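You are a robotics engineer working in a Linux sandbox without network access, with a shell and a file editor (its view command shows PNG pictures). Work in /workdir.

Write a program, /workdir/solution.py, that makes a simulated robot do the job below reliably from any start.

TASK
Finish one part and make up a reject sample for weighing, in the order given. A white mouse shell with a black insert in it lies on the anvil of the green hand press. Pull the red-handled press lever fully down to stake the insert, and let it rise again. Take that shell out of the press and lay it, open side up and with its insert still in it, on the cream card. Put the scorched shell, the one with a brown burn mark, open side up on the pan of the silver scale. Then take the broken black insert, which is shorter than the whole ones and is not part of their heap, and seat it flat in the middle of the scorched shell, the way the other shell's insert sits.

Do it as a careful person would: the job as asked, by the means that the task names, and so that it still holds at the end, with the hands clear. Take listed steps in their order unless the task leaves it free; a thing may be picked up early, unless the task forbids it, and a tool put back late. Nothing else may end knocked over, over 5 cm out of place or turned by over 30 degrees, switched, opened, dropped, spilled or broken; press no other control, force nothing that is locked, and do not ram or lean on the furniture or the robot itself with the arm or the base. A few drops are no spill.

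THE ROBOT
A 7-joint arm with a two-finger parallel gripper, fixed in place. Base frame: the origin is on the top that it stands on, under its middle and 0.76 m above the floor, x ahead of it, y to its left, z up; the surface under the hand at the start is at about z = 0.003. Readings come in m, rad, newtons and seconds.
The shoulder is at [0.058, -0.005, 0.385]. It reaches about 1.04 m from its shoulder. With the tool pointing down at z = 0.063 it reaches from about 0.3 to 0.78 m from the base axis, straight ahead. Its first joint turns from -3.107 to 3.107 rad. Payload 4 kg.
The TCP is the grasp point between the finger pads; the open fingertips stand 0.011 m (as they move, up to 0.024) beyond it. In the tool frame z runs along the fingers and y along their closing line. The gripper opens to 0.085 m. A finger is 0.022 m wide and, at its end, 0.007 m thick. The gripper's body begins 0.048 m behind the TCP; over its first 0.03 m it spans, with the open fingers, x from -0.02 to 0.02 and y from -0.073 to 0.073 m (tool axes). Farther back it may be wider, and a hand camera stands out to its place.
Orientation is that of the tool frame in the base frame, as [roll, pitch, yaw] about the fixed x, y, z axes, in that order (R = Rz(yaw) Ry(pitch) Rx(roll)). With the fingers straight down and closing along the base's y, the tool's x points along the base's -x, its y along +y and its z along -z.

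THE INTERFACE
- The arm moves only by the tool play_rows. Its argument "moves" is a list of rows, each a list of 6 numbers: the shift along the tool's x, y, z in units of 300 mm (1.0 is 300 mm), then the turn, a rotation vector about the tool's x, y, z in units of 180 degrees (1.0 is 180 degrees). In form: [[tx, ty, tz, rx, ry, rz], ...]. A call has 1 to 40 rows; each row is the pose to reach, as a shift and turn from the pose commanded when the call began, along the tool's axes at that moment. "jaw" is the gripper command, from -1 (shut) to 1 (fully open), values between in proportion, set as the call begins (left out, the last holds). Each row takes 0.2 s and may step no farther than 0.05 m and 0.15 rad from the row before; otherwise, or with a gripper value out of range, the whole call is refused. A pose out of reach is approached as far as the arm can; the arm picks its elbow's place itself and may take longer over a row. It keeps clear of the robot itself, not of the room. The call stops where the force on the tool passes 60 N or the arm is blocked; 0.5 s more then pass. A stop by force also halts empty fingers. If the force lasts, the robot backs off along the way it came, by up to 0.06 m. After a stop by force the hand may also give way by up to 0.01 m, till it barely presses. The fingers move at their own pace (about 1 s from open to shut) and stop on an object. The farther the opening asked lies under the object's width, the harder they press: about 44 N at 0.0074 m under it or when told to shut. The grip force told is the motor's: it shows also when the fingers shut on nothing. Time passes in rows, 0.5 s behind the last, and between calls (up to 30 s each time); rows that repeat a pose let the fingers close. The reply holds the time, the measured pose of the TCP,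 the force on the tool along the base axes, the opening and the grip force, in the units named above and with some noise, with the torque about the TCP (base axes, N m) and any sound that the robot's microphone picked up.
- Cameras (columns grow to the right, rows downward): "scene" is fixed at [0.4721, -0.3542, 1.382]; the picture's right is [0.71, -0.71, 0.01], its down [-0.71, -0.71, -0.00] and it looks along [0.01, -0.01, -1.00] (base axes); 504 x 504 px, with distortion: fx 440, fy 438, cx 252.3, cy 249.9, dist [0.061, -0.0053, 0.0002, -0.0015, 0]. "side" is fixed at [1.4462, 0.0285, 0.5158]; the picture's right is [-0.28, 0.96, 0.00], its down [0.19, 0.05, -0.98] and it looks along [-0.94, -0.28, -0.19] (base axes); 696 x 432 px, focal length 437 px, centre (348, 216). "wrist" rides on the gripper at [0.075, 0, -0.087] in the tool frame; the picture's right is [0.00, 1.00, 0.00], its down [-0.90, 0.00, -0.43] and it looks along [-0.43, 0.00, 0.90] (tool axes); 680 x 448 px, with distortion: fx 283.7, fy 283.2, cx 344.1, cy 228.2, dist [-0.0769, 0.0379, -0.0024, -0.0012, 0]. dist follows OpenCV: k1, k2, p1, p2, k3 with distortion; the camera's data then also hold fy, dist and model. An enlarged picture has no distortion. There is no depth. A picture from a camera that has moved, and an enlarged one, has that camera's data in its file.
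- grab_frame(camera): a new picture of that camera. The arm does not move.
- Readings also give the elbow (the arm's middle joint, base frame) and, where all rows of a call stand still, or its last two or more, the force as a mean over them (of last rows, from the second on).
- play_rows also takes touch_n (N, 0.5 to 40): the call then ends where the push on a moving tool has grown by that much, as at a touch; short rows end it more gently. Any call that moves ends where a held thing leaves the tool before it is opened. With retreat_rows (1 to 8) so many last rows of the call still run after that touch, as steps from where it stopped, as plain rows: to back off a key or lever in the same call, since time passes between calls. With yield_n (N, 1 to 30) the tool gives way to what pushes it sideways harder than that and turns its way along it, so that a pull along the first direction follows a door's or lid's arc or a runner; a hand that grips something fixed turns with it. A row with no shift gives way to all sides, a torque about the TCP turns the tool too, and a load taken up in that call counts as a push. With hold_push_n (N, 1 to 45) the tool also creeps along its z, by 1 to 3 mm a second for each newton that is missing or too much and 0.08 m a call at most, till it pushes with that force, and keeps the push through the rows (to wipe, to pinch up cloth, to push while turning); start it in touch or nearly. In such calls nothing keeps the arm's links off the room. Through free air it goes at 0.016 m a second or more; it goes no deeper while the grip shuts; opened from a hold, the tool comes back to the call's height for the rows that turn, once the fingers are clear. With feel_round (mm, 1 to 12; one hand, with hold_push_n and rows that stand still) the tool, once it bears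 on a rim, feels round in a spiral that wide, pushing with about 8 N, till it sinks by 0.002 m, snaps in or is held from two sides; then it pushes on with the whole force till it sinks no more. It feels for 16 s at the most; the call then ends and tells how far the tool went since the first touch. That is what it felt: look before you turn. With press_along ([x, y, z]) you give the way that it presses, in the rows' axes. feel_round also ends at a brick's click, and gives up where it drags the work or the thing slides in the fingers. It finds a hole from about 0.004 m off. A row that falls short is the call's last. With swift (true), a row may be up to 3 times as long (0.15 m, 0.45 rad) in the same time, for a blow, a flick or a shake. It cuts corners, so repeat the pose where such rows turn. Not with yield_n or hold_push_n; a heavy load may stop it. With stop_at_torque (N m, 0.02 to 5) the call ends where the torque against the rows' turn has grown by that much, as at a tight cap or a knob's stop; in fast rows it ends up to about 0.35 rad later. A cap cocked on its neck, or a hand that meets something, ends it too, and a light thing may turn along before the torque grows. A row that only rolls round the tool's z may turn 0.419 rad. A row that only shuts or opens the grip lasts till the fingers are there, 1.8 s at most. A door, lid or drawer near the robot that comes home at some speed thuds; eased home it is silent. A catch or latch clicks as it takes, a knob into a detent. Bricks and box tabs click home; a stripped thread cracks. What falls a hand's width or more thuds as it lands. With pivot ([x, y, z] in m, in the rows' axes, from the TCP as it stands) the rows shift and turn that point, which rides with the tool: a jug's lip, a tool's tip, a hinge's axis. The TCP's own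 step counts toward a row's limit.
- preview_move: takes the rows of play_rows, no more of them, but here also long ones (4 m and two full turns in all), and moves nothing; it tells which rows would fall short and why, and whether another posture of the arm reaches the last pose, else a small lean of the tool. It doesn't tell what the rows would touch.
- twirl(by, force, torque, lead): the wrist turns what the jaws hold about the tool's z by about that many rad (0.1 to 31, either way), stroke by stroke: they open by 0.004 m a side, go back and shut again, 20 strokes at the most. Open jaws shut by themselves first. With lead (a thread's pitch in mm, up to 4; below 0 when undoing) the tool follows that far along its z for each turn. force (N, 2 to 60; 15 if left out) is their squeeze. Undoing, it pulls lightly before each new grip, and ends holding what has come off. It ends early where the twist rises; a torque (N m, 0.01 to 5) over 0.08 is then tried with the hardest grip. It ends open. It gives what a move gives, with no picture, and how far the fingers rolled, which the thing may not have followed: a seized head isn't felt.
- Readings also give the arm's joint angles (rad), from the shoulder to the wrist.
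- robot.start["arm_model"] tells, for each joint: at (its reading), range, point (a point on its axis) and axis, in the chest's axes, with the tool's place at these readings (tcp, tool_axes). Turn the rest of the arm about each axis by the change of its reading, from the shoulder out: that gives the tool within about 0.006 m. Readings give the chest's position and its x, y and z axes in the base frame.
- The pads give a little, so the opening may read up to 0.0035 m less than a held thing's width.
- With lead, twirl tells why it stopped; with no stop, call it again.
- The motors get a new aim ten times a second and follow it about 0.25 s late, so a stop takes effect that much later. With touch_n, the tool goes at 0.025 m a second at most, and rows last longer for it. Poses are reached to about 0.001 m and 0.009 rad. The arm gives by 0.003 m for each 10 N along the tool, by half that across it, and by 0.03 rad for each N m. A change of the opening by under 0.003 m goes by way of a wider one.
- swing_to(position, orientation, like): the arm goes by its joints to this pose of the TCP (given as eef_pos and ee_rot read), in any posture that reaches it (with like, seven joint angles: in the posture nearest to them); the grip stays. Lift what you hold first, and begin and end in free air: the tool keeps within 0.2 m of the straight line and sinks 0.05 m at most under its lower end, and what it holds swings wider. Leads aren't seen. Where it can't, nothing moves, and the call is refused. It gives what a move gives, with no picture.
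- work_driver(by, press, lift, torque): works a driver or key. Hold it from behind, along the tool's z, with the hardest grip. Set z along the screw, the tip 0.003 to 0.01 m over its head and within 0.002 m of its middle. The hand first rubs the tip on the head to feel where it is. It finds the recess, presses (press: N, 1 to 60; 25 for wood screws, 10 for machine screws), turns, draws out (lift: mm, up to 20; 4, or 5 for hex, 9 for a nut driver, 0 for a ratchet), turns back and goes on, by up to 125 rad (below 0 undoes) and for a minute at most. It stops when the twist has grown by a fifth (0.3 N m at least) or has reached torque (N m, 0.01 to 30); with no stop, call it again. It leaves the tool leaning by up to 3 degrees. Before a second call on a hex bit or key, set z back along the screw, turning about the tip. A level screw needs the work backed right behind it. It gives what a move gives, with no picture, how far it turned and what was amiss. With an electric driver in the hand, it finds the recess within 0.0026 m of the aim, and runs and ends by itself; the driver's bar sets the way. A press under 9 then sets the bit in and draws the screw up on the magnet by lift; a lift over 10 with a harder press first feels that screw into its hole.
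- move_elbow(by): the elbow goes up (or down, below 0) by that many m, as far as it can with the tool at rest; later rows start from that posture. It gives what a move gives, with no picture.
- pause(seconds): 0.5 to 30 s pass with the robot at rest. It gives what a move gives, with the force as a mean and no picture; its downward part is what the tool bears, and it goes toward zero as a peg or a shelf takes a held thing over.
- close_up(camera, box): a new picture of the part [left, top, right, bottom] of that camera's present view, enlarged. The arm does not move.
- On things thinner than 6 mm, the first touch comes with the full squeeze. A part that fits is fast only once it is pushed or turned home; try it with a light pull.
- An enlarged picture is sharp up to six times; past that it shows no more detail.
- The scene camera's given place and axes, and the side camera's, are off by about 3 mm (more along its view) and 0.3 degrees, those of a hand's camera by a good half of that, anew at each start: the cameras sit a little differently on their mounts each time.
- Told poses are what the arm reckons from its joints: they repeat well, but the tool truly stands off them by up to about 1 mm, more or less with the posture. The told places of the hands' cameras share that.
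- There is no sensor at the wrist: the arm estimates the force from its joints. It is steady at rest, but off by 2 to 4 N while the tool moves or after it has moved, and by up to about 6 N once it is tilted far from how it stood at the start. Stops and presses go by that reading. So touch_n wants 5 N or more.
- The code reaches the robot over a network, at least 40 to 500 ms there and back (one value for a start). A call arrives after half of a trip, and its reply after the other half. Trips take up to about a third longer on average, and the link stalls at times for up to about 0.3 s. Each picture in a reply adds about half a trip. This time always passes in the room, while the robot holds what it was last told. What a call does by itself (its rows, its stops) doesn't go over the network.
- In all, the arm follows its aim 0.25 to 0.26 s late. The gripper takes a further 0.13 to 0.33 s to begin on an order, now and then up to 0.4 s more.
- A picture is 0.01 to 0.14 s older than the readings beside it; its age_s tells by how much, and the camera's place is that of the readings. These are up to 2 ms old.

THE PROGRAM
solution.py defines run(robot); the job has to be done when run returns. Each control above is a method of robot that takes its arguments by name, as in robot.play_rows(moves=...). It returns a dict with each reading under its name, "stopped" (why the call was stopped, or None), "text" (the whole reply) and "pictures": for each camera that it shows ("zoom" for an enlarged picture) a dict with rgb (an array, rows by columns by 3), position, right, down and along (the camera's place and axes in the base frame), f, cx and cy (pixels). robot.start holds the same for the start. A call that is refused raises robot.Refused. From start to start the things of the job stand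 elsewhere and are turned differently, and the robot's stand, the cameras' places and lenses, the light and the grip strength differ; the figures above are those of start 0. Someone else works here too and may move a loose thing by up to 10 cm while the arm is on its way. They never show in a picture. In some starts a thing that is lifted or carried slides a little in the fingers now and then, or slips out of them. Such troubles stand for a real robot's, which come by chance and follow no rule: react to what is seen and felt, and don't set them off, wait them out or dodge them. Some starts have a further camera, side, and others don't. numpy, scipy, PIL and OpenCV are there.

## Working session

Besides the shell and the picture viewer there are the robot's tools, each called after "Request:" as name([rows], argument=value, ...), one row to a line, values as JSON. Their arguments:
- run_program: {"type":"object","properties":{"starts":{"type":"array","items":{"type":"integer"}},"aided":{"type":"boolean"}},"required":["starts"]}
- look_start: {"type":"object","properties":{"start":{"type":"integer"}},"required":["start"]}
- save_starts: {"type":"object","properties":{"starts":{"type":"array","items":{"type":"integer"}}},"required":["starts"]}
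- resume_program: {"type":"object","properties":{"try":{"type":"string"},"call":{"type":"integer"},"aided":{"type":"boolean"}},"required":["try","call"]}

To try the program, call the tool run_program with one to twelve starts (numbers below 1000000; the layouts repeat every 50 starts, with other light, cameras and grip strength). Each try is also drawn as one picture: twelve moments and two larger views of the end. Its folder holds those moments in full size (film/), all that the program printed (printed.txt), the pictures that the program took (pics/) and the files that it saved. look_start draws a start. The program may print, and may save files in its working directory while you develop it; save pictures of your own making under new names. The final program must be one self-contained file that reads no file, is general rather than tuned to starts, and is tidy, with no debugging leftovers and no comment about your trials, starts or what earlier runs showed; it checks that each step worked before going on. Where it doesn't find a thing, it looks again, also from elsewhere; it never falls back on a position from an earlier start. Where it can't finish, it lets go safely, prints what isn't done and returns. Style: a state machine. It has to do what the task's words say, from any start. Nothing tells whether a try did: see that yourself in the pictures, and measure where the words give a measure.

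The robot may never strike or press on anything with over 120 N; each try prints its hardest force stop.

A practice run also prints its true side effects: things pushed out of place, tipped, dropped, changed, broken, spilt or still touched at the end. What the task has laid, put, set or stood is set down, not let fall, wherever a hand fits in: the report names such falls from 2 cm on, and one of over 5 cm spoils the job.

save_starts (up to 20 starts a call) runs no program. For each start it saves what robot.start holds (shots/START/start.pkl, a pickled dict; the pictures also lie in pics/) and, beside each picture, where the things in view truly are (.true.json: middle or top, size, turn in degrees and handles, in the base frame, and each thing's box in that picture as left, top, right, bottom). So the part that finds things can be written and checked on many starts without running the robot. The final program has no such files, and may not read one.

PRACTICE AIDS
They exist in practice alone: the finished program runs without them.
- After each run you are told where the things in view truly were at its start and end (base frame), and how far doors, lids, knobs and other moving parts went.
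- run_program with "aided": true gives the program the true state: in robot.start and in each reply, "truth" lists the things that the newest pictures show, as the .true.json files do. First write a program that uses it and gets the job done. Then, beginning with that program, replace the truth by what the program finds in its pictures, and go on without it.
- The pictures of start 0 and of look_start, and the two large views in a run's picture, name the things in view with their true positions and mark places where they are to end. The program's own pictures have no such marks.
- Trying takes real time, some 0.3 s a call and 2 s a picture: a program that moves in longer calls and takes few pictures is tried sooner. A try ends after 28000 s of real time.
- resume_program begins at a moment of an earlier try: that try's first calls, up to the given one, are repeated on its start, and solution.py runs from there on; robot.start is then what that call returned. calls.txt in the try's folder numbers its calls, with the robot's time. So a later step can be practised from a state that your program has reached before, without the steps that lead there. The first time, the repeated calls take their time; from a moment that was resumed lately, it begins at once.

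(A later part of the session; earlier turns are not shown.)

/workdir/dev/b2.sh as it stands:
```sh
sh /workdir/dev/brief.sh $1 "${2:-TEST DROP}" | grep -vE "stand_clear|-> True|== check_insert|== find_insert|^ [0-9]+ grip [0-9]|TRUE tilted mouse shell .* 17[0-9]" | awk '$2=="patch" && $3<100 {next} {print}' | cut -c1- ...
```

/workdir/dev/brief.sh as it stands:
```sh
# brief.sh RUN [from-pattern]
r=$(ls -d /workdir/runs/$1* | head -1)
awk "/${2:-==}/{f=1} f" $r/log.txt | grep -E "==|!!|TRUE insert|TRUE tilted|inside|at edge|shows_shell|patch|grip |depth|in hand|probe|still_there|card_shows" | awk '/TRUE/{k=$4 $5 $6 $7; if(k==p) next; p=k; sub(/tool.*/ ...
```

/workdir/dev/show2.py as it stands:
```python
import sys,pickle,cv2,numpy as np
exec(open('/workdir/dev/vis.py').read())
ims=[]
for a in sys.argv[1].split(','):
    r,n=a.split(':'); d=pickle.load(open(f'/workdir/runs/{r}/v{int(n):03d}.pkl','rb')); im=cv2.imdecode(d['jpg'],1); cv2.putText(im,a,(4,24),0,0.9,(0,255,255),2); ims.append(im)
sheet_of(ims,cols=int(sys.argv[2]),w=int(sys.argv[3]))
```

Request:
run_program(starts=[24,25,26,27,28,29,30,31,32,33,34,35], aided=true)

```text
start 24: the program ran to its end; ended at 332 s after 206 calls; force stops 0; side effects: none; picture: runs/036_start24/film.png
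truly, at the start (base frame, m): press lever middle [0.571, -0.59, 0.364], turned to -0.0 degrees (shut 0.0, open 110.0); mouse shell middle [0.501, -0.559, 0.129], turned -49.0 degrees; batch card middle [0.328, -0.404, 0.003], turned -42.0 degrees; scorched mouse shell middle [0.578, -0.1, 0.014], turned 1.0 degrees; bench scale pan top [0.458, -0.263, 0.021], turned -45.0 degrees; broken button insert middle [0.512, -0.002, 0.002], turned -64.0 degrees; mouse shell seat top [0.578, -0.1, 0.002], turned 1.0 degrees
truly, at the end (base frame, m): press lever middle [0.571, -0.59, 0.364], turned to -0.0 degrees (shut 0.0, open 110.0); mouse shell middle [0.326, -0.405, 0.018], turned -44.0 degrees; batch card middle [0.328, -0.404, 0.003], turned -42.0 degrees; scorched mouse shell middle [0.458, -0.264, 0.035], turned -45.0 degrees; bench scale pan top [0.458, -0.263, 0.021], turned -45.0 degrees; broken button insert middle [0.454, -0.259, 0.025], turned -45.0 degrees; mouse shell seat top [0.458, -0.264, 0.023], turned -45.0 degrees; button insert middle [0.309, -0.201, 0.03], turned -126.0 degrees; button insert middle [0.304, -0.188, 0.034], turned -145.0 degrees; button insert middle [0.293, -0.208, 0.024], turned 72.0 degrees; button insert middle [0.313, -0.188, 0.023], turned -120.0 degrees; button insert middle [0.228, -0.264, 0.026], turned -131.0 degrees; button insert middle [0.233, -0.263, 0.022], turned 105.0 degrees; button insert middle [0.284, -0.22, 0.014], turned -127.0 degrees; button insert middle [0.321, -0.199, 0.015], turned -115.0 degrees; button insert middle [0.318, -0.182, 0.02], turned -11.0 degrees
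truly, parts that move: press lever turns from 0 (shut) to 110 (open) degrees: -0 at the start, -0 to 105.3 on the way, -0 at the end; press ram slides from 0 (shut) to 31 (open) mm: 0 at the start, 0 to 29.3 on the way, 0 at the end; bench scale tare button slides from 0 (shut) to 2 (open) mm: -0 at the start, -0 to -0 on the way, -0 at the end
90 lay_part: it slipped out of the fingers
193 weigh_shell: the scorched shell has moved
332 Done.

start 25: the program ran to its end; ended at 339 s after 196 calls; force stops 0; side effects: none; picture: runs/036_start25/film.png
truly, at the start (base frame, m): press lever middle [0.606, -0.625, 0.364], turned to -0.0 degrees (shut 0.0, open 110.0); mouse shell middle [0.537, -0.595, 0.129], turned -49.0 degrees; batch card middle [0.36, -0.443, 0.003], turned -55.0 degrees; scorched mouse shell middle [0.59, -0.024, 0.014], turned 44.0 degrees; bench scale pan top [0.494, -0.298, 0.021], turned -45.0 degrees; broken button insert middle [0.463, -0.083, 0.002], turned 114.0 degrees; mouse shell seat top [0.59, -0.024, 0.002], turned 44.0 degrees
truly, at the end (base frame, m): press lever middle [0.606, -0.625, 0.364], turned to -0.0 degrees (shut 0.0, open 110.0); mouse shell middle [0.361, -0.444, 0.018], turned -56.0 degrees; batch card middle [0.36, -0.443, 0.003], turned -55.0 degrees; scorched mouse shell middle [0.494, -0.3, 0.035], turned -46.0 degrees; bench scale pan top [0.494, -0.298, 0.021], turned -45.0 degrees; broken button insert middle [0.49, -0.295, 0.025], turned -45.0 degrees; mouse shell seat top [0.494, -0.3, 0.023], turned -46.0 degrees; button insert middle [0.345, -0.236, 0.03], turned -126.0 degrees; button insert middle [0.34, -0.224, 0.034], turned -145.0 degrees; button insert middle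 [0.329, -0.243, 0.024], turned 72.0 degrees; button insert middle [0.349, -0.224, 0.023], turned -120.0 degrees; button insert middle [0.263, -0.299, 0.026], turned -131.0 degrees; button insert middle [0.269, -0.299, 0.022], turned 105.0 degrees; button insert middle [0.32, -0.255, 0.014], turned -127.0 degrees; button insert middle [0.357, -0.234, 0.015], turned -115.0 degrees; button insert middle [0.354, -0.217, 0.02], turned -11.0 degrees
truly, parts that move: press lever turns from 0 (shut) to 110 (open) degrees: -0 at the start, -0 to 105.2 on the way, -0 at the end; press ram slides from 0 (shut) to 31 (open) mm: 0 at the start, 0 to 29.3 on the way, 0 at the end; bench scale tare button slides from 0 (shut) to 2 (open) mm: -0 at the start, -0 to -0 on the way, -0 at the end
236 seat_insert: the fingers did not get the insert
339 Done.

start 26: the program ran to its end; ended at 265 s after 155 calls; force stops 0; side effects: none; picture: runs/036_start26/film.png
truly, at the start (base frame, m): press lever middle [0.571, -0.59, 0.364], turned to -0.0 degrees (shut 0.0, open 110.0); mouse shell middle [0.501, -0.559, 0.129], turned -49.0 degrees; batch card middle [0.307, -0.376, 0.003], turned -52.0 degrees; scorched mouse shell middle [0.55, -0.092, 0.014], turned 178.0 degrees; bench scale pan top [0.458, -0.263, 0.021], turned -45.0 degrees; broken button insert middle [0.487, -0.016, 0.002], turned -165.0 degrees; mouse shell seat top [0.55, -0.092, 0.002], turned 178.0 degrees
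truly, at the end (base frame, m): press lever middle [0.571, -0.59, 0.364], turned to -0.0 degrees (shut 0.0, open 110.0); mouse shell middle [0.308, -0.376, 0.018], turned -45.0 degrees; batch card middle [0.307, -0.376, 0.003], turned -52.0 degrees; scorched mouse shell middle [0.459, -0.266, 0.035], turned 136.0 degrees; bench scale pan top [0.458, -0.263, 0.021], turned -45.0 degrees; broken button insert middle [0.464, -0.27, 0.025], turned 137.0 degrees; mouse shell seat top [0.459, -0.266, 0.023], turned 136.0 degrees; button insert middle [0.304, -0.188, 0.034], turned -145.0 degrees; button insert middle [0.309, -0.201, 0.03], turned -126.0 degrees; button insert middle [0.293, -0.208, 0.024], turned 72.0 degrees; button insert middle [0.313, -0.188, 0.023], turned -120.0 degrees; button insert middle [0.318, -0.182, 0.02], turned -11.0 degrees; button insert middle [0.321, -0.199, 0.015], turned -115.0 degrees; button insert middle [0.284, -0.22, 0.014], turned -127.0 degrees; bench scale middle [0.446, -0.276, 0.012], turned -45.0 degrees; button insert middle [0.335, -0.203, 0.005], turned -114.0 degrees
truly, parts that move: press lever turns from 0 (shut) to 110 (open) degrees: -0 at the start, -0 to 105.4 on the way, -0 at the end; press ram slides from 0 (shut) to 31 (open) mm: 0 at the start, 0 to 29.3 on the way, 0 at the end; bench scale tare button slides from 0 (shut) to 2 (open) mm: -0 at the start, -0 to -0 on the way, -0 at the end
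265 Done.

start 27: the program ran to its end; ended at 701 s after 364 calls; force stops 0; side effects: none; picture: runs/036_start27/film.png
truly, at the start (base frame, m): press lever middle [0.571, -0.59, 0.364], turned to -0.0 degrees (shut 0.0, open 110.0); mouse shell middle [0.501, -0.559, 0.129], turned -49.0 degrees; batch card middle [0.318, -0.417, 0.003], turned -45.0 degrees; scorched mouse shell middle [0.559, -0.116, 0.014], turned 162.0 degrees; bench scale pan top [0.458, -0.263, 0.021], turned -45.0 degrees; broken button insert middle [0.53, 0.017, 0.002], turned -153.0 degrees; mouse shell seat top [0.559, -0.116, 0.002], turned 162.0 degrees
truly, at the end (base frame, m): press lever middle [0.571, -0.59, 0.364], turned to -0.0 degrees (shut 0.0, open 110.0); mouse shell middle [0.323, -0.418, 0.018], turned -44.0 degrees; batch card middle [0.319, -0.418, 0.003], turned -45.0 degrees; scorched mouse shell middle [0.459, -0.267, 0.035], turned 136.0 degrees; bench scale pan top [0.458, -0.263, 0.021], turned -45.0 degrees; broken button insert middle [0.464, -0.271, 0.025], turned 138.0 degrees; mouse shell seat top [0.459, -0.267, 0.023], turned 136.0 degrees; button insert middle [0.309, -0.201, 0.03], turned -126.0 degrees; button insert middle [0.304, -0.188, 0.034], turned -145.0 degrees; button insert middle [0.293, -0.208, 0.024], turned 72.0 degrees; button insert middle [0.228, -0.264, 0.026], turned -131.0 degrees; button insert middle [0.233, -0.263, 0.022], turned 105.0 degrees; button insert middle [0.313, -0.188, 0.023], turned -120.0 degrees; button insert middle [0.284, -0.22, 0.014], turned -127.0 degrees; press ram middle [0.509, -0.554, 0.274], slid to 0.0 (shut 0.0, open 0.031); bench scale tare button middle [0.424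, -0.375, 0.022], slid to -0.0 (shut 0.0, open 0.002)
truly, parts that move: press lever turns from 0 (shut) to 110 (open) degrees: -0 at the start, -0 to 105.3 on the way, -0 at the end; press ram slides from 0 (shut) to 31 (open) mm: 0 at the start, 0 to 29.3 on the way, 0 at the end; bench scale tare button slides from 0 (shut) to 2 (open) mm: -0 at the start, -0 to -0 on the way, -0 at the end
210 fetch_insert: out of reach
228 fetch_insert: out of reach
298 seat_insert: it slipped out of the fingers
312 fetch_insert: out of reach
500 seat_insert: it slipped out of the fingers
514 fetch_insert: out of reach
700 Done.

start 28: the program ran to its end; ended at 371 s after 186 calls; force stops 0; side effects: none; picture: runs/036_start28/film.png
truly, at the start (base frame, m): press lever middle [0.606, -0.625, 0.364], turned to -0.0 degrees (shut 0.0, open 110.0); mouse shell middle [0.537, -0.595, 0.129], turned -49.0 degrees; batch card middle [0.354, -0.452, 0.003], turned -45.0 degrees; scorched mouse shell middle [0.55, -0.073, 0.014], turned 44.0 degrees; bench scale pan top [0.494, -0.298, 0.021], turned -45.0 degrees; broken button insert middle [0.507, -0.029, 0.002], turned -155.0 degrees; mouse shell seat top [0.55, -0.073, 0.002], turned 44.0 degrees
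truly, at the end (base frame, m): press lever middle [0.606, -0.625, 0.364], turned to -0.0 degrees (shut 0.0, open 110.0); mouse shell middle [0.354, -0.452, 0.018], turned -45.0 degrees; batch card middle [0.354, -0.452, 0.003], turned -45.0 degrees; scorched mouse shell middle [0.494, -0.299, 0.035], turned -45.0 degrees; bench scale pan top [0.494, -0.298, 0.021], turned -45.0 degrees; broken button insert middle [0.49, -0.295, 0.025], turned -45.0 degrees; mouse shell seat top [0.494, -0.299, 0.023], turned -45.0 degrees; button insert middle [0.345, -0.236, 0.03], turned -126.0 degrees; button insert middle [0.34, -0.224, 0.034], turned -145.0 degrees; button insert middle [0.329, -0.243, 0.024], turned 72.0 degrees; button insert middle [0.263, -0.299, 0.026], turned -131.0 degrees; button insert middle [0.349, -0.224, 0.023], turned -120.0 degrees; button insert middle [0.269, -0.299, 0.022], turned 105.0 degrees; button insert middle [0.32, -0.255, 0.014], turned -127.0 degrees; press ram middle [0.544, -0.59, 0.274], slid to 0.0 (shut 0.0, open 0.031); button insert middle [0.357, -0.234, 0.015], turned -115.0 degrees
truly, parts that move: press lever turns from 0 (shut) to 110 (open) degrees: -0 at the start, -0 to 105.3 on the way, -0 at the end; press ram slides from 0 (shut) to 31 (open) mm: 0 at the start, 0 to 29.3 on the way, 0 at the end; bench scale tare button slides from 0 (shut) to 2 (open) mm: -0 at the start, -0 to -0 on the way, -0 at the end
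371 Done.

start 29: the program ran to its end; ended at 372 s after 220 calls; force stops 0; side effects: none; picture: runs/036_start29/film.png
truly, at the start (base frame, m): press lever middle [0.641, -0.661, 0.364], turned to -0.0 degrees (shut 0.0, open 110.0); mouse shell middle [0.572, -0.63, 0.129], turned -49.0 degrees; batch card middle [0.376, -0.468, 0.003], turned 129.0 degrees; scorched mouse shell middle [0.645, -0.205, 0.014], turned 37.0 degrees; bench scale pan top [0.529, -0.334, 0.021], turned -45.0 degrees; broken button insert middle [0.54, -0.137, 0.002], turned 136.0 degrees; mouse shell seat top [0.645, -0.205, 0.002], turned 37.0 degrees
truly, at the end (base frame, m): press lever middle [0.641, -0.661, 0.364], turned to -0.0 degrees (shut 0.0, open 110.0); mouse shell middle [0.378, -0.466, 0.018], turned -51.0 degrees; batch card middle [0.376, -0.468, 0.003], turned 129.0 degrees; scorched mouse shell middle [0.532, -0.335, 0.035], turned -45.0 degrees; bench scale pan top [0.529, -0.334, 0.021], turned -45.0 degrees; broken button insert middle [0.527, -0.33, 0.025], turned -44.0 degrees; mouse shell seat top [0.532, -0.335, 0.023], turned -45.0 degrees; button insert middle [0.375, -0.259, 0.034], turned -145.0 degrees; button insert middle [0.38, -0.272, 0.03], turned -126.0 degrees; button insert middle [0.364, -0.279, 0.024], turned 72.0 degrees; button insert middle [0.299, -0.335, 0.026], turned -131.0 degrees; button insert middle [0.384, -0.259, 0.023], turned -121.0 degrees; button insert middle [0.304, -0.334, 0.022], turned 105.0 degrees; button insert middle [0.355, -0.291, 0.014], turned -127.0 degrees; button insert middle [0.389, -0.252, 0.02], turned -11.0 degrees; button insert middle [0.392, -0.27, 0.015], turned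 -115.0 degrees
truly, parts that move: press lever turns from 0 (shut) to 110 (open) degrees: -0 at the start, -0 to 105.2 on the way, -0 at the end; press ram slides from 0 (shut) to 31 (open) mm: 0 at the start, 0 to 29.3 on the way, 0 at the end; bench scale tare button slides from 0 (shut) to 2 (open) mm: -0 at the start, -0 to -0 on the way, -0 at the end
221 seat_insert: the fingers did not get the insert
372 Done.

start 30: the program ran to its end; ended at 340 s after 157 calls; force stops 0; side effects: none; picture: runs/036_start30/film.png
truly, at the start (base frame, m): press lever middle [0.571, -0.59, 0.364], turned to -0.0 degrees (shut 0.0, open 110.0); mouse shell middle [0.501, -0.559, 0.129], turned -49.0 degrees; batch card middle [0.27, -0.38, 0.003], turned 135.0 degrees; scorched mouse shell middle [0.561, -0.143, 0.014], turned -45.0 degrees; bench scale pan top [0.458, -0.263, 0.021], turned -45.0 degrees; broken button insert middle [0.457, -0.028, 0.002], turned 44.0 degrees; mouse shell seat top [0.561, -0.143, 0.002], turned -45.0 degrees
truly, at the end (base frame, m): press lever middle [0.571, -0.59, 0.364], turned to -0.0 degrees (shut 0.0, open 110.0); mouse shell middle [0.274, -0.387, 0.018], turned -50.0 degrees; batch card middle [0.271, -0.38, 0.003], turned 135.0 degrees; scorched mouse shell middle [0.459, -0.266, 0.035], turned -44.0 degrees; bench scale pan top [0.458, -0.263, 0.021], turned -45.0 degrees; broken button insert middle [0.454, -0.261, 0.025], turned -44.0 degrees; mouse shell seat top [0.459, -0.266, 0.023], turned -44.0 degrees; button insert middle [0.228, -0.264, 0.026], turned -131.0 degrees; button insert middle [0.233, -0.263, 0.022], turned 105.0 degrees; button insert middle [0.309, -0.201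, 0.03], turned -126.0 degrees; button insert middle [0.304, -0.188, 0.034], turned -145.0 degrees; button insert middle [0.293, -0.208, 0.024], turned 72.0 degrees; button insert middle [0.222, -0.293, 0.013], turned -136.0 degrees; button insert middle [0.251, -0.25, 0.011], turned -32.0 degrees; button insert middle [0.284, -0.22, 0.014], turned -127.0 degrees; button insert middle [0.263, -0.275, 0.005], turned 2.0 degrees
truly, parts that move: press lever turns from 0 (shut) to 110 (open) degrees: -0 at the start, -0 to 105.4 on the way, -0 at the end; press ram slides from 0 (shut) to 31 (open) mm: 0 at the start, 0 to 29.3 on the way, 0 at the end; bench scale tare button slides from 0 (shut) to 2 (open) mm: -0 at the start, -0 to -0 on the way, -0 at the end
340 Done.

start 31: the program ran to its end; ended at 257 s after 157 calls; force stops 0; side effects: none; picture: runs/036_start31/film.png
truly, at the start (base frame, m): press lever middle [0.642, -0.661, 0.364], turned to -0.0 degrees (shut 0.0, open 110.0); mouse shell middle [0.572, -0.63, 0.129], turned -49.0 degrees; batch card middle [0.389, -0.488, 0.003], turned -45.0 degrees; scorched mouse shell middle [0.665, -0.212, 0.014], turned -45.0 degrees; bench scale pan top [0.529, -0.334, 0.021], turned -45.0 degrees; broken button insert middle [0.562, -0.144, 0.002], turned -28.0 degrees; mouse shell seat top [0.665, -0.212, 0.002], turned -45.0 degrees
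truly, at the end (base frame, m): press lever middle [0.642, -0.661, 0.364], turned to -0.0 degrees (shut 0.0, open 110.0); mouse shell middle [0.391, -0.488, 0.018], turned -46.0 degrees; batch card middle [0.389, -0.488, 0.003], turned -45.0 degrees; scorched mouse shell middle [0.53, -0.335, 0.035], turned -45.0 degrees; bench scale pan top [0.529, -0.334, 0.021], turned -45.0 degrees; broken button insert middle [0.526, -0.33, 0.025], turned -45.0 degrees; mouse shell seat top [0.53, -0.335, 0.023], turned -45.0 degrees; button insert middle [0.38, -0.272, 0.03], turned -126.0 degrees; button insert middle [0.375, -0.259, 0.034], turned -145.0 degrees; button insert middle [0.364, -0.279, 0.024], turned 72.0 degrees; button insert middle [0.299, -0.335, 0.026], turned -131.0 degrees; button insert middle [0.384, -0.259, 0.023], turned -120.0 degrees; button insert middle [0.304, -0.334, 0.022], turned 105.0 degrees; button insert middle [0.355, -0.291, 0.014], turned -127.0 degrees; press ram middle [0.579, -0.625, 0.274], slid to 0.0 (shut 0.0, open 0.031); bench scale tare button middle [0.494, -0.446, 0.022], slid to -0.0 (shut 0.0, open 0.002)
truly, parts that move: press lever turns from 0 (shut) to 110 (open) degrees: -0 at the start, -0 to 105.2 on the way, -0 at the end; press ram slides from 0 (shut) to 31 (open) mm: 0 at the start, 0 to 29.3 on the way, 0 at the end; bench scale tare button slides from 0 (shut) to 2 (open) mm: -0 at the start, -0 to -0 on the way, -0 at the end
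257 Done.

start 32: the program ran to its end; ended at 478 s after 253 calls; force stops 0; side effects: none; picture: runs/036_start32/film.png
truly, at the start (base frame, m): press lever middle [0.606, -0.625, 0.364], turned to -0.0 degrees (shut 0.0, open 110.0); mouse shell middle [0.537, -0.595, 0.129], turned -49.0 degrees; batch card middle [0.34, -0.437, 0.003], turned -32.0 degrees; scorched mouse shell middle [0.607, -0.135, 0.014], turned 121.0 degrees; bench scale pan top [0.494, -0.298, 0.021], turned -45.0 degrees; broken button insert middle [0.484, 0.106, 0.002], turned -45.0 degrees; mouse shell seat top [0.607, -0.135, 0.002], turned 121.0 degrees
truly, at the end (base frame, m): press lever middle [0.606, -0.625, 0.364], turned to -0.0 degrees (shut 0.0, open 110.0); mouse shell middle [0.34, -0.437, 0.018], turned -33.0 degrees; batch card middle [0.34, -0.437, 0.003], turned -32.0 degrees; scorched mouse shell middle [0.494, -0.296, 0.035], turned 138.0 degrees; bench scale pan top [0.494, -0.298, 0.021], turned -45.0 degrees; broken button insert middle [0.514, -0.303, 0.029], turned 147.0 degrees; mouse shell seat top [0.494, -0.296, 0.023], turned 138.0 degrees; bench scale middle [0.481, -0.311, 0.012], turned -45.0 degrees; button insert middle [0.435, -0.169, 0.011], turned 46.0 degrees; button insert middle [0.44, -0.159, 0.008], turned -137.0 degrees; button insert middle [0.412, -0.181, 0.016], turned -156.0 degrees; bench scale tare button middle [0.459, -0.411, 0.022], slid to -0.0 (shut 0.0, open 0.002); button insert middle [0.417, -0.142, 0.02], turned -2.0 degrees; button insert middle [0.398, -0.195, 0.01], turned 80.0 degrees; hand press middle [0.567, -0.554, 0.203], turned -45.0 degrees; button insert middle [0.416, -0.154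, 0.005], turned 43.0 degrees
truly, parts that move: press lever turns from 0 (shut) to 110 (open) degrees: -0 at the start, -0 to 105.3 on the way, -0 at the end; press ram slides from 0 (shut) to 31 (open) mm: 0 at the start, 0 to 29.3 on the way, 0 at the end; bench scale tare button slides from 0 (shut) to 2 (open) mm: -0 at the start, -0 to -0 on the way, -0 at the end
279 seat_insert: it slipped out of the fingers
311 fetch_insert: the fingers did not get the insert
344 fetch_insert: the fingers did not get the insert
378 fetch_insert: the fingers did not get the insert
470 fetch_insert: the fingers did not get the insert
478 Not done: seating the broken insert, the last check

start 33: the program ran to its end; ended at 505 s after 247 calls; force stops 0; side effects: none; picture: runs/036_start33/film.png
truly, at the start (base frame, m): press lever middle [0.606, -0.625, 0.364], turned to -0.0 degrees (shut 0.0, open 110.0); mouse shell middle [0.537, -0.595, 0.129], turned -49.0 degrees; batch card middle [0.354, -0.452, 0.003], turned -45.0 degrees; scorched mouse shell middle [0.629, -0.161, 0.014], turned 160.0 degrees; bench scale pan top [0.494, -0.298, 0.021], turned -45.0 degrees; broken button insert middle [0.558, -0.039, 0.002], turned -53.0 degrees; mouse shell seat top [0.629, -0.161, 0.002], turned 160.0 degrees
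truly, at the end (base frame, m): press lever middle [0.606, -0.625, 0.364], turned to -0.0 degrees (shut 0.0, open 110.0); mouse shell middle [0.355, -0.451, 0.018], turned -45.0 degrees; batch card middle [0.354, -0.452, 0.003], turned -45.0 degrees; scorched mouse shell middle [0.494, -0.3, 0.035], turned 134.0 degrees; bench scale pan top [0.494, -0.298, 0.021], turned -45.0 degrees; broken button insert middle [0.499, -0.304, 0.025], turned 135.0 degrees; mouse shell seat top [0.494, -0.3, 0.023], turned 134.0 degrees; button insert middle [0.345, -0.236, 0.03], turned -126.0 degrees; button insert middle [0.34, -0.224, 0.034], turned -145.0 degrees; button insert middle [0.329, -0.243, 0.024], turned 72.0 degrees; button insert middle [0.263, -0.299, 0.026], turned -131.0 degrees; button insert middle [0.349, -0.224, 0.023], turned -120.0 degrees; button insert middle [0.269, -0.299, 0.022], turned 105.0 degrees; button insert middle [0.32, -0.255, 0.014], turned -127.0 degrees; button insert middle [0.357, -0.234, 0.015], turned -115.0 degrees; button insert middle [0.354, -0.217, 0.02], turned -11.0 degrees
truly, parts that move: press lever turns from 0 (shut) to 110 (open) degrees: -0 at the start, -0 to 105.2 on the way, -0 at the end; press ram slides from 0 (shut) to 31 (open) mm: 0 at the start, 0 to 29.3 on the way, 0 at the end; bench scale tare button slides from 0 (shut) to 2 (open) mm: -0 at the start, -0 to -0 on the way, -0 at the end
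400 seat_insert: it slipped out of the fingers
505 Done.

start 34: the program ran to its end; ended at 292 s after 165 calls; force stops 0; side effects: none; picture: runs/036_start34/film.png
truly, at the start (base frame, m): press lever middle [0.606, -0.625, 0.364], turned to -0.0 degrees (shut 0.0, open 110.0); mouse shell middle [0.537, -0.595, 0.129], turned -49.0 degrees; batch card middle [0.354, -0.452, 0.003], turned -45.0 degrees; scorched mouse shell middle [0.584, -0.137, 0.014], turned -63.0 degrees; bench scale pan top [0.494, -0.298, 0.021], turned -45.0 degrees; broken button insert middle [0.5, 0.1, 0.002], turned -82.0 degrees; mouse shell seat top [0.584, -0.137, 0.002], turned -63.0 degrees
truly, at the end (base frame, m): press lever middle [0.606, -0.625, 0.364], turned to -0.0 degrees (shut 0.0, open 110.0); mouse shell middle [0.355, -0.452, 0.018], turned -45.0 degrees; batch card middle [0.354, -0.452, 0.003], turned -45.0 degrees; scorched mouse shell middle [0.493, -0.301, 0.035], turned -45.0 degrees; bench scale pan top [0.494, -0.298, 0.021], turned -45.0 degrees; broken button insert middle [0.488, -0.296, 0.025], turned -46.0 degrees; mouse shell seat top [0.493, -0.301, 0.023], turned -45.0 degrees; button insert middle [0.345, -0.236, 0.03], turned -126.0 degrees; button insert middle [0.34, -0.224, 0.034], turned -145.0 degrees; button insert middle [0.329, -0.243, 0.024], turned 72.0 degrees; button insert middle [0.263, -0.299, 0.026], turned -131.0 degrees; button insert middle [0.349, -0.224, 0.023], turned -120.0 degrees; button insert middle [0.269, -0.299, 0.022], turned 105.0 degrees; button insert middle [0.32, -0.255, 0.014], turned -127.0 degrees; button insert middle [0.357, -0.234, 0.015], turned -115.0 degrees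; bench scale tare button middle [0.459, -0.411, 0.022], slid to -0.0 (shut 0.0, open 0.002)
truly, parts that move: press lever turns from 0 (shut) to 110 (open) degrees: -0 at the start, -0 to 105.3 on the way, -0 at the end; press ram slides from 0 (shut) to 31 (open) mm: 0 at the start, 0 to 29.3 on the way, 0 at the end; bench scale tare button slides from 0 (shut) to 2 (open) mm: -0 at the start, -0 to -0 on the way, -0 at the end
292 Done.

start 35: the program ran to its end; ended at 441 s after 246 calls; force stops 0; side effects: none; picture: runs/036_start35/film.png
truly, at the start (base frame, m): press lever middle [0.571, -0.59, 0.364], turned to -0.0 degrees (shut 0.0, open 110.0); mouse shell middle [0.501, -0.559, 0.129], turned -49.0 degrees; batch card middle [0.318, -0.417, 0.003], turned -45.0 degrees; scorched mouse shell middle [0.576, -0.104, 0.014], turned -103.0 degrees; bench scale pan top [0.458, -0.263, 0.021], turned -45.0 degrees; broken button insert middle [0.511, 0.104, 0.002], turned 176.0 degrees; mouse shell seat top [0.576, -0.104, 0.002], turned -103.0 degrees
truly, at the end (base frame, m): press lever middle [0.572, -0.59, 0.364], turned to -0.0 degrees (shut 0.0, open 110.0); mouse shell middle [0.32, -0.42, 0.018], turned -46.0 degrees; batch card middle [0.318, -0.417, 0.003], turned -45.0 degrees; scorched mouse shell middle [0.458, -0.266, 0.035], turned -45.0 degrees; bench scale pan top [0.458, -0.263, 0.021], turned -45.0 degrees; broken button insert middle [0.454, -0.261, 0.025], turned -46.0 degrees; mouse shell seat top [0.458, -0.266, 0.023], turned -45.0 degrees; button insert middle [0.309, -0.201, 0.03], turned -126.0 degrees; button insert middle [0.304, -0.188, 0.034], turned -145.0 degrees; button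 insert middle [0.293, -0.208, 0.024], turned 72.0 degrees; button insert middle [0.228, -0.264, 0.026], turned -131.0 degrees; button insert middle [0.313, -0.188, 0.023], turned -120.0 degrees; button insert middle [0.233, -0.263, 0.022], turned 105.0 degrees; button insert middle [0.284, -0.22, 0.014], turned -127.0 degrees; press ram middle [0.509, -0.555, 0.274], slid to 0.0 (shut 0.0, open 0.031); button insert middle [0.321, -0.199, 0.015], turned -115.0 degrees
truly, parts that move: press lever turns from 0 (shut) to 110 (open) degrees: -0 at the start, -0 to 105.2 on the way, -0 at the end; press ram slides from 0 (shut) to 31 (open) mm: 0 at the start, 0 to 29.3 on the way, 0 at the end; bench scale tare button slides from 0 (shut) to 2 (open) mm: -0 at the start, -0 to -0 on the way, -0 at the end
149 weigh_shell: the scorched shell has moved
192 weigh_shell: it slipped out of the fingers
337 seat_insert: it slipped out of the fingers
441 Done.
```

```bash
cd /workdir; sh dev/b2.sh 036_start32 "slipped" | head -50; echo; awk '$1>=180 && $1<=330' runs/036_start27/log.txt | grep -E "==|!!|patch|inside|fit \[" | cut -c1-150 | head -30
```

```text
 279 !! seat_insert: it slipped out of the fingers
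 287 TRUE tilted mouse shell [0.34 -0.437 0.018] -33 0
 287 TRUE tilted scorched mouse shell [0.493 -0.3 0.035] 135 0
 287 TRUE insert <497.5 -299.5 27.0 y135.0 t0.0> 7 
 288 TRUE tilted mouse shell [0.34 -0.437 0.018] -33 0
 288 TRUE tilted scorched mouse shell [0.493 -0.3 0.035] 135 0
 288 TRUE insert <497.5 -299.5 27.0 y135.0 t0.0> 7 
 291 TRUE tilted mouse shell [0.34 -0.437 0.018] -33 0
 291 TRUE tilted scorched mouse shell [0.493 -0.3 0.035] 135 0
 291 TRUE insert <497.5 -299.5 27.0 y135.0 t0.0> 7 
 291 inside 0.9771 True <-2.5 -4.0 1.2 y-0.2 t6.9>
 291 == fetch_insert
 303 grip chosen 1.625
 308 depth 0.9942
 311 !! fetch_insert: the fingers did not get the insert
 324 TRUE tilted mouse shell [0.34 -0.437 0.018] -33 0
 324 TRUE tilted scorched mouse shell [0.49 -0.293 0.035] 137 0
 324 TRUE insert <508.0 -294.1 30.0 y142.0 t0.0> 11 
 326 TRUE tilted mouse shell [0.34 -0.437 0.018] -33 0
 326 TRUE tilted scorched mouse shell [0.49 -0.293 0.035] 137 0
 326 TRUE insert <508.0 -294.1 30.0 y142.0 t0.0> 11 
 328 TRUE tilted mouse shell [0.34 -0.437 0.018] -33 0
 328 TRUE tilted scorched mouse shell [0.49 -0.293 0.035] 137 0
 328 TRUE insert <508.0 -294.1 30.0 y142.0 t0.0> 11 
 328 inside 0.9701 True <-6.1 -14.4 3.2 y7.1 t10.6>
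 328 == fetch_insert
 336 grip chosen 1.009
 341 depth 2.611
 344 !! fetch_insert: the fingers did not get the insert
 354 TRUE tilted mouse shell [0.34 -0.437 0.018] -33 0
 354 TRUE tilted scorched mouse shell [0.49 -0.291 0.035] 137 0
 354 TRUE insert <499.6 -291.5 27.0 y134.0 t0.0> 7 
 356 TRUE tilted mouse shell [0.34 -0.437 0.018] -33 0
 356 TRUE tilted scorched mouse shell [0.49 -0.291 0.035] 137 0
 356 TRUE insert <499.6 -291.5 27.0 y134.0 t0.0> 7 
 358 TRUE tilted mouse shell [0.34 -0.437 0.018] -33 0
 358 TRUE tilted scorched mouse shell [0.49 -0.291 0.035] 137 0
 358 TRUE insert <499.6 -291.5 27.0 y134.0 t0.0> 7 
 358 inside 0.9754 True <1.4 -10.5 1.2 y-1.4 t8.9>
 358 == fetch_insert
 370 grip chosen 1.177
 375 depth -0.7094
 378 !! fetch_insert: the fingers did not get the insert
 392 TRUE tilted mouse shell [0.34 -0.437 0.018] -33 0
 392 TRUE tilted scorched mouse shell [0.491 -0.283 0.035] 136 0
 392 TRUE insert <510.0 -288.1 30.0 y142.0 t0.0> 11 
 392 still_there scorched shell <493.1 -299.9 21.0 y135.3 t0.0> -> False
 392 == check_shell
 398 TRUE tilted mouse shell [0.34 -0.437 0.018] -33 0
 398 TRUE tilted scorched mouse shell [0.491 -0.283 0.035] 136 0

 187    fit [view22] SCALE <457.0 -264.6 21.0 y-45.0 t0.0> 0.006 -> [<457.8 -264.9 21.0 y-45.0 t0.0> 1]
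 197    fit [view24] SCORCHEDp <459.9 -270.2 21.0 y135.0 t0.0> 0.0036 -> [<461.1 -267.3 21.0 y135.0 t0.0> 0.8559]
 197 == check_insert
 210    fit [view27] BROKENp <416.1 -262.6 23.0 y-60.0 t0.0> 0.00156 -> [<419.6 -262.4 23.0 y-55.1 t0.0> 0.3204]
 210    fit [view27] BROKENp <452.8 -303.1 23.0 y52.5 t0.0> 0.00156 -> [<453.7 -303.6 23.0 y53.8 t0.0> 0.1549]
 210    fit [view27] OVERTURNEDp <416.1 -262.6 23.0 y142.5 t0.0> 0.00156 -> [<413.9 -260.0 23.0 y139.0 t0.0> 0.3169]
 210    fit [view27] OVERTURNEDp <450.1 -228.7 23.0 y127.5 t0.0> 0.00156 -> [<446.9 -224.8 23.0 y129.4 t0.0> 0.2606]
 210 patch 212
 210 == fetch_insert
 210 !! fetch_insert: out of reach
 210 == stand_clear
 219 == check_insert
 228    fit [view30] BROKENp <416.1 -262.6 23.0 y-60.0 t0.0> 0.00156 -> [<419.7 -262.5 23.0 y-54.7 t0.0> 0.3099]
 228    fit [view30] BROKENp <452.8 -303.1 23.0 y52.5 t0.0> 0.00156 -> [<454.0 -303.8 23.0 y54.5 t0.0> 0.1655]
 228    fit [view30] OVERTURNEDp <416.1 -262.6 23.0 y142.5 t0.0> 0.00156 -> [<414.0 -260.0 23.0 y139.0 t0.0> 0.3028]
 228    fit [view30] OVERTURNEDp <450.1 -228.7 23.0 y127.5 t0.0> 0.00156 -> [<449.8 -228.6 23.0 y123.1 t0.0> 0.2289]
 228 patch 237.5
 228 == fetch_insert
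 228 !! fetch_insert: out of reach
 228 == stand_clear
 235 == check_insert
 244    fit [view33] BROKENp <416.1 -262.6 23.0 y-60.0 t0.0> 0.00156 -> [<419.3 -261.7 23.0 y-57.6 t0.0> 0.3204]
 244    fit [view33] BROKENp <452.8 -303.1 23.0 y52.5 t0.0> 0.00156 -> [<453.3 -304.3 23.0 y51.9 t0.0> 0.1444]
 244    fit [view33] OVERTURNEDp <416.1 -262.6 23.0 y142.5 t0.0> 0.00156 -> [<415.0 -260.4 23.0 y129.4 t0.0> 0.2923]
 244    fit [view33] OVERTURNEDp <450.1 -228.7 23.0 y127.5 t0.0> 0.00156 -> [<446.9 -224.8 23.0 y129.4 t0.0> 0.2606]
 244 patch 10.25
 248 == find_insert
 265    fit [view38] BROKENg <525.2 12.9 0.0 y-150.0 t0.0> 0.00156 -> [<524.7 13.2 0.0 y-153.9 t0.0> 0.9437]
 270    fit [view39] BROKENg <525.2 12.9 0.0 y-150.0 t0.0> 0.00156 -> [<524.9 13.2 0.0 y-153.2 t0.0> 1]
 270    fit [view39] BROKENd <525.2 12.9 3.0 y-150.0 t0.0> 0.00156 -> [<524.8 13.2 3.0 y-153.4 t0.0> 0.8873]
```

```bash
cd /workdir && awk '$1>=262 && $1<=312' runs/036_start32/log.txt | grep -E "move|grip|in hand|probe|inside|vertical" | cut -c1-190; grep -n "inside" -B8 runs/036_start32/log.txt | grep -o "fit \[view[0-9]* view[0-9]*" | uniq; python3 dev/show2.py 036_start27:27,036_start27:30,036_start27:33 3 400
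```

```text
 263      move 1 <487.9 101.2 23.9 y135.1 t0.1> at <487.8 101.0 23.7 y135.0 t0.2> op 0.0277 24.3 F [0.9 -0.8 0.6]  
 263 vertical <0.3 0.4 23.7 y179.9 t0.2>
 275      move 52 <543.0 -249.5 77.7 y-44.7 t0.0> at <544.4 -250.6 77.5 y-44.8 t0.3> op 0.0277 25.6 F [0.9 0.2 0.7]  
 279      move 10 <493.1 -299.9 77.7 y-44.7 t0.0> at <513.4 -280.2 77.5 y-44.8 t0.3> op 0.0203 0 F [0.5 -1.6 0.4] stopped in row 8: the held thing left the tool; th 
 280      move 1 <513.4 -280.2 77.5 y-44.8 t0.3> at <513.9 -279.4 77.2 y-44.8 t0.4> op 0.0285 0.2 F [0.7 -1.3 0.5]  
 282      move 1 <513.8 -280.2 137.4 y-44.8 t0.4> at <513.8 -279.8 137.6 y-44.8 t0.3> op 0.0285 0 F [0.8 0.5 0.6]  
 283      move 1 <513.9 -280.2 167.5 y-44.8 t0.3> at <514.4 -280.2 167.7 y-44.7 t0.2> op 0.085 0 F [-0.3 1.1 0]  
 289      move 1 <439.9 -247.1 94.0 y-44.7 t0.0> at <439.3 -246.7 94.4 y-44.8 t0.2> op 0.085 0 F [1.6 0.6 0.9]  
 291 inside 0.9771 True <-2.5 -4.0 1.2 y-0.2 t6.9>
 291 grip 1.625 <-6.0 -2.5 27.8 y-97.8 t30.0> 0.03891 0.02825
 291 grip 1.963 <-9.2 -7.9 27.8 y-97.8 t0.0> 0.04463 0.03963
 291 grip 2.02 <-0.2 9.8 28.3 y-105.3 t30.0> 0.03153 0.02791
 291 grip 3.36 <-4.9 -0.8 29.4 y-120.3 t30.0> 0.033 0.02628
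 303 grip chosen 1.625
 305      move 1 <499.2 -302.4 93.8 y-142.5 t30.0> at <499.0 -303.4 93.5 y-142.6 t30.3> op 0.0386 0.1 F [-0.2 -0.4 0.6]  
 308      move 1 <499.2 -302.4 40.8 y-142.5 t30.0> at <499.6 -303.8 49.8 y-142.6 t30.3> op 0.0386 0 F [-0.2 -0.3 -0.1] stopped in row 11: the force on the tool changed b 
 309      move 1 <499.2 -302.4 49.8 y-142.5 t30.0> at <498.2 -301.0 50.4 y-142.5 t29.8> op 0.0386 0.5 F [-0.1 -1.2 1]  
 311      move 1 <498.9 -301.9 50.0 y-142.5 t29.9> at <499.1 -301.7 51.8 y-142.7 t29.9> op 0.0207 0.7 F [0 -1.5 3.3]  
fit [view45 view44
fit [view48 view47
fit [view51 view50
fit [view64 view63
```

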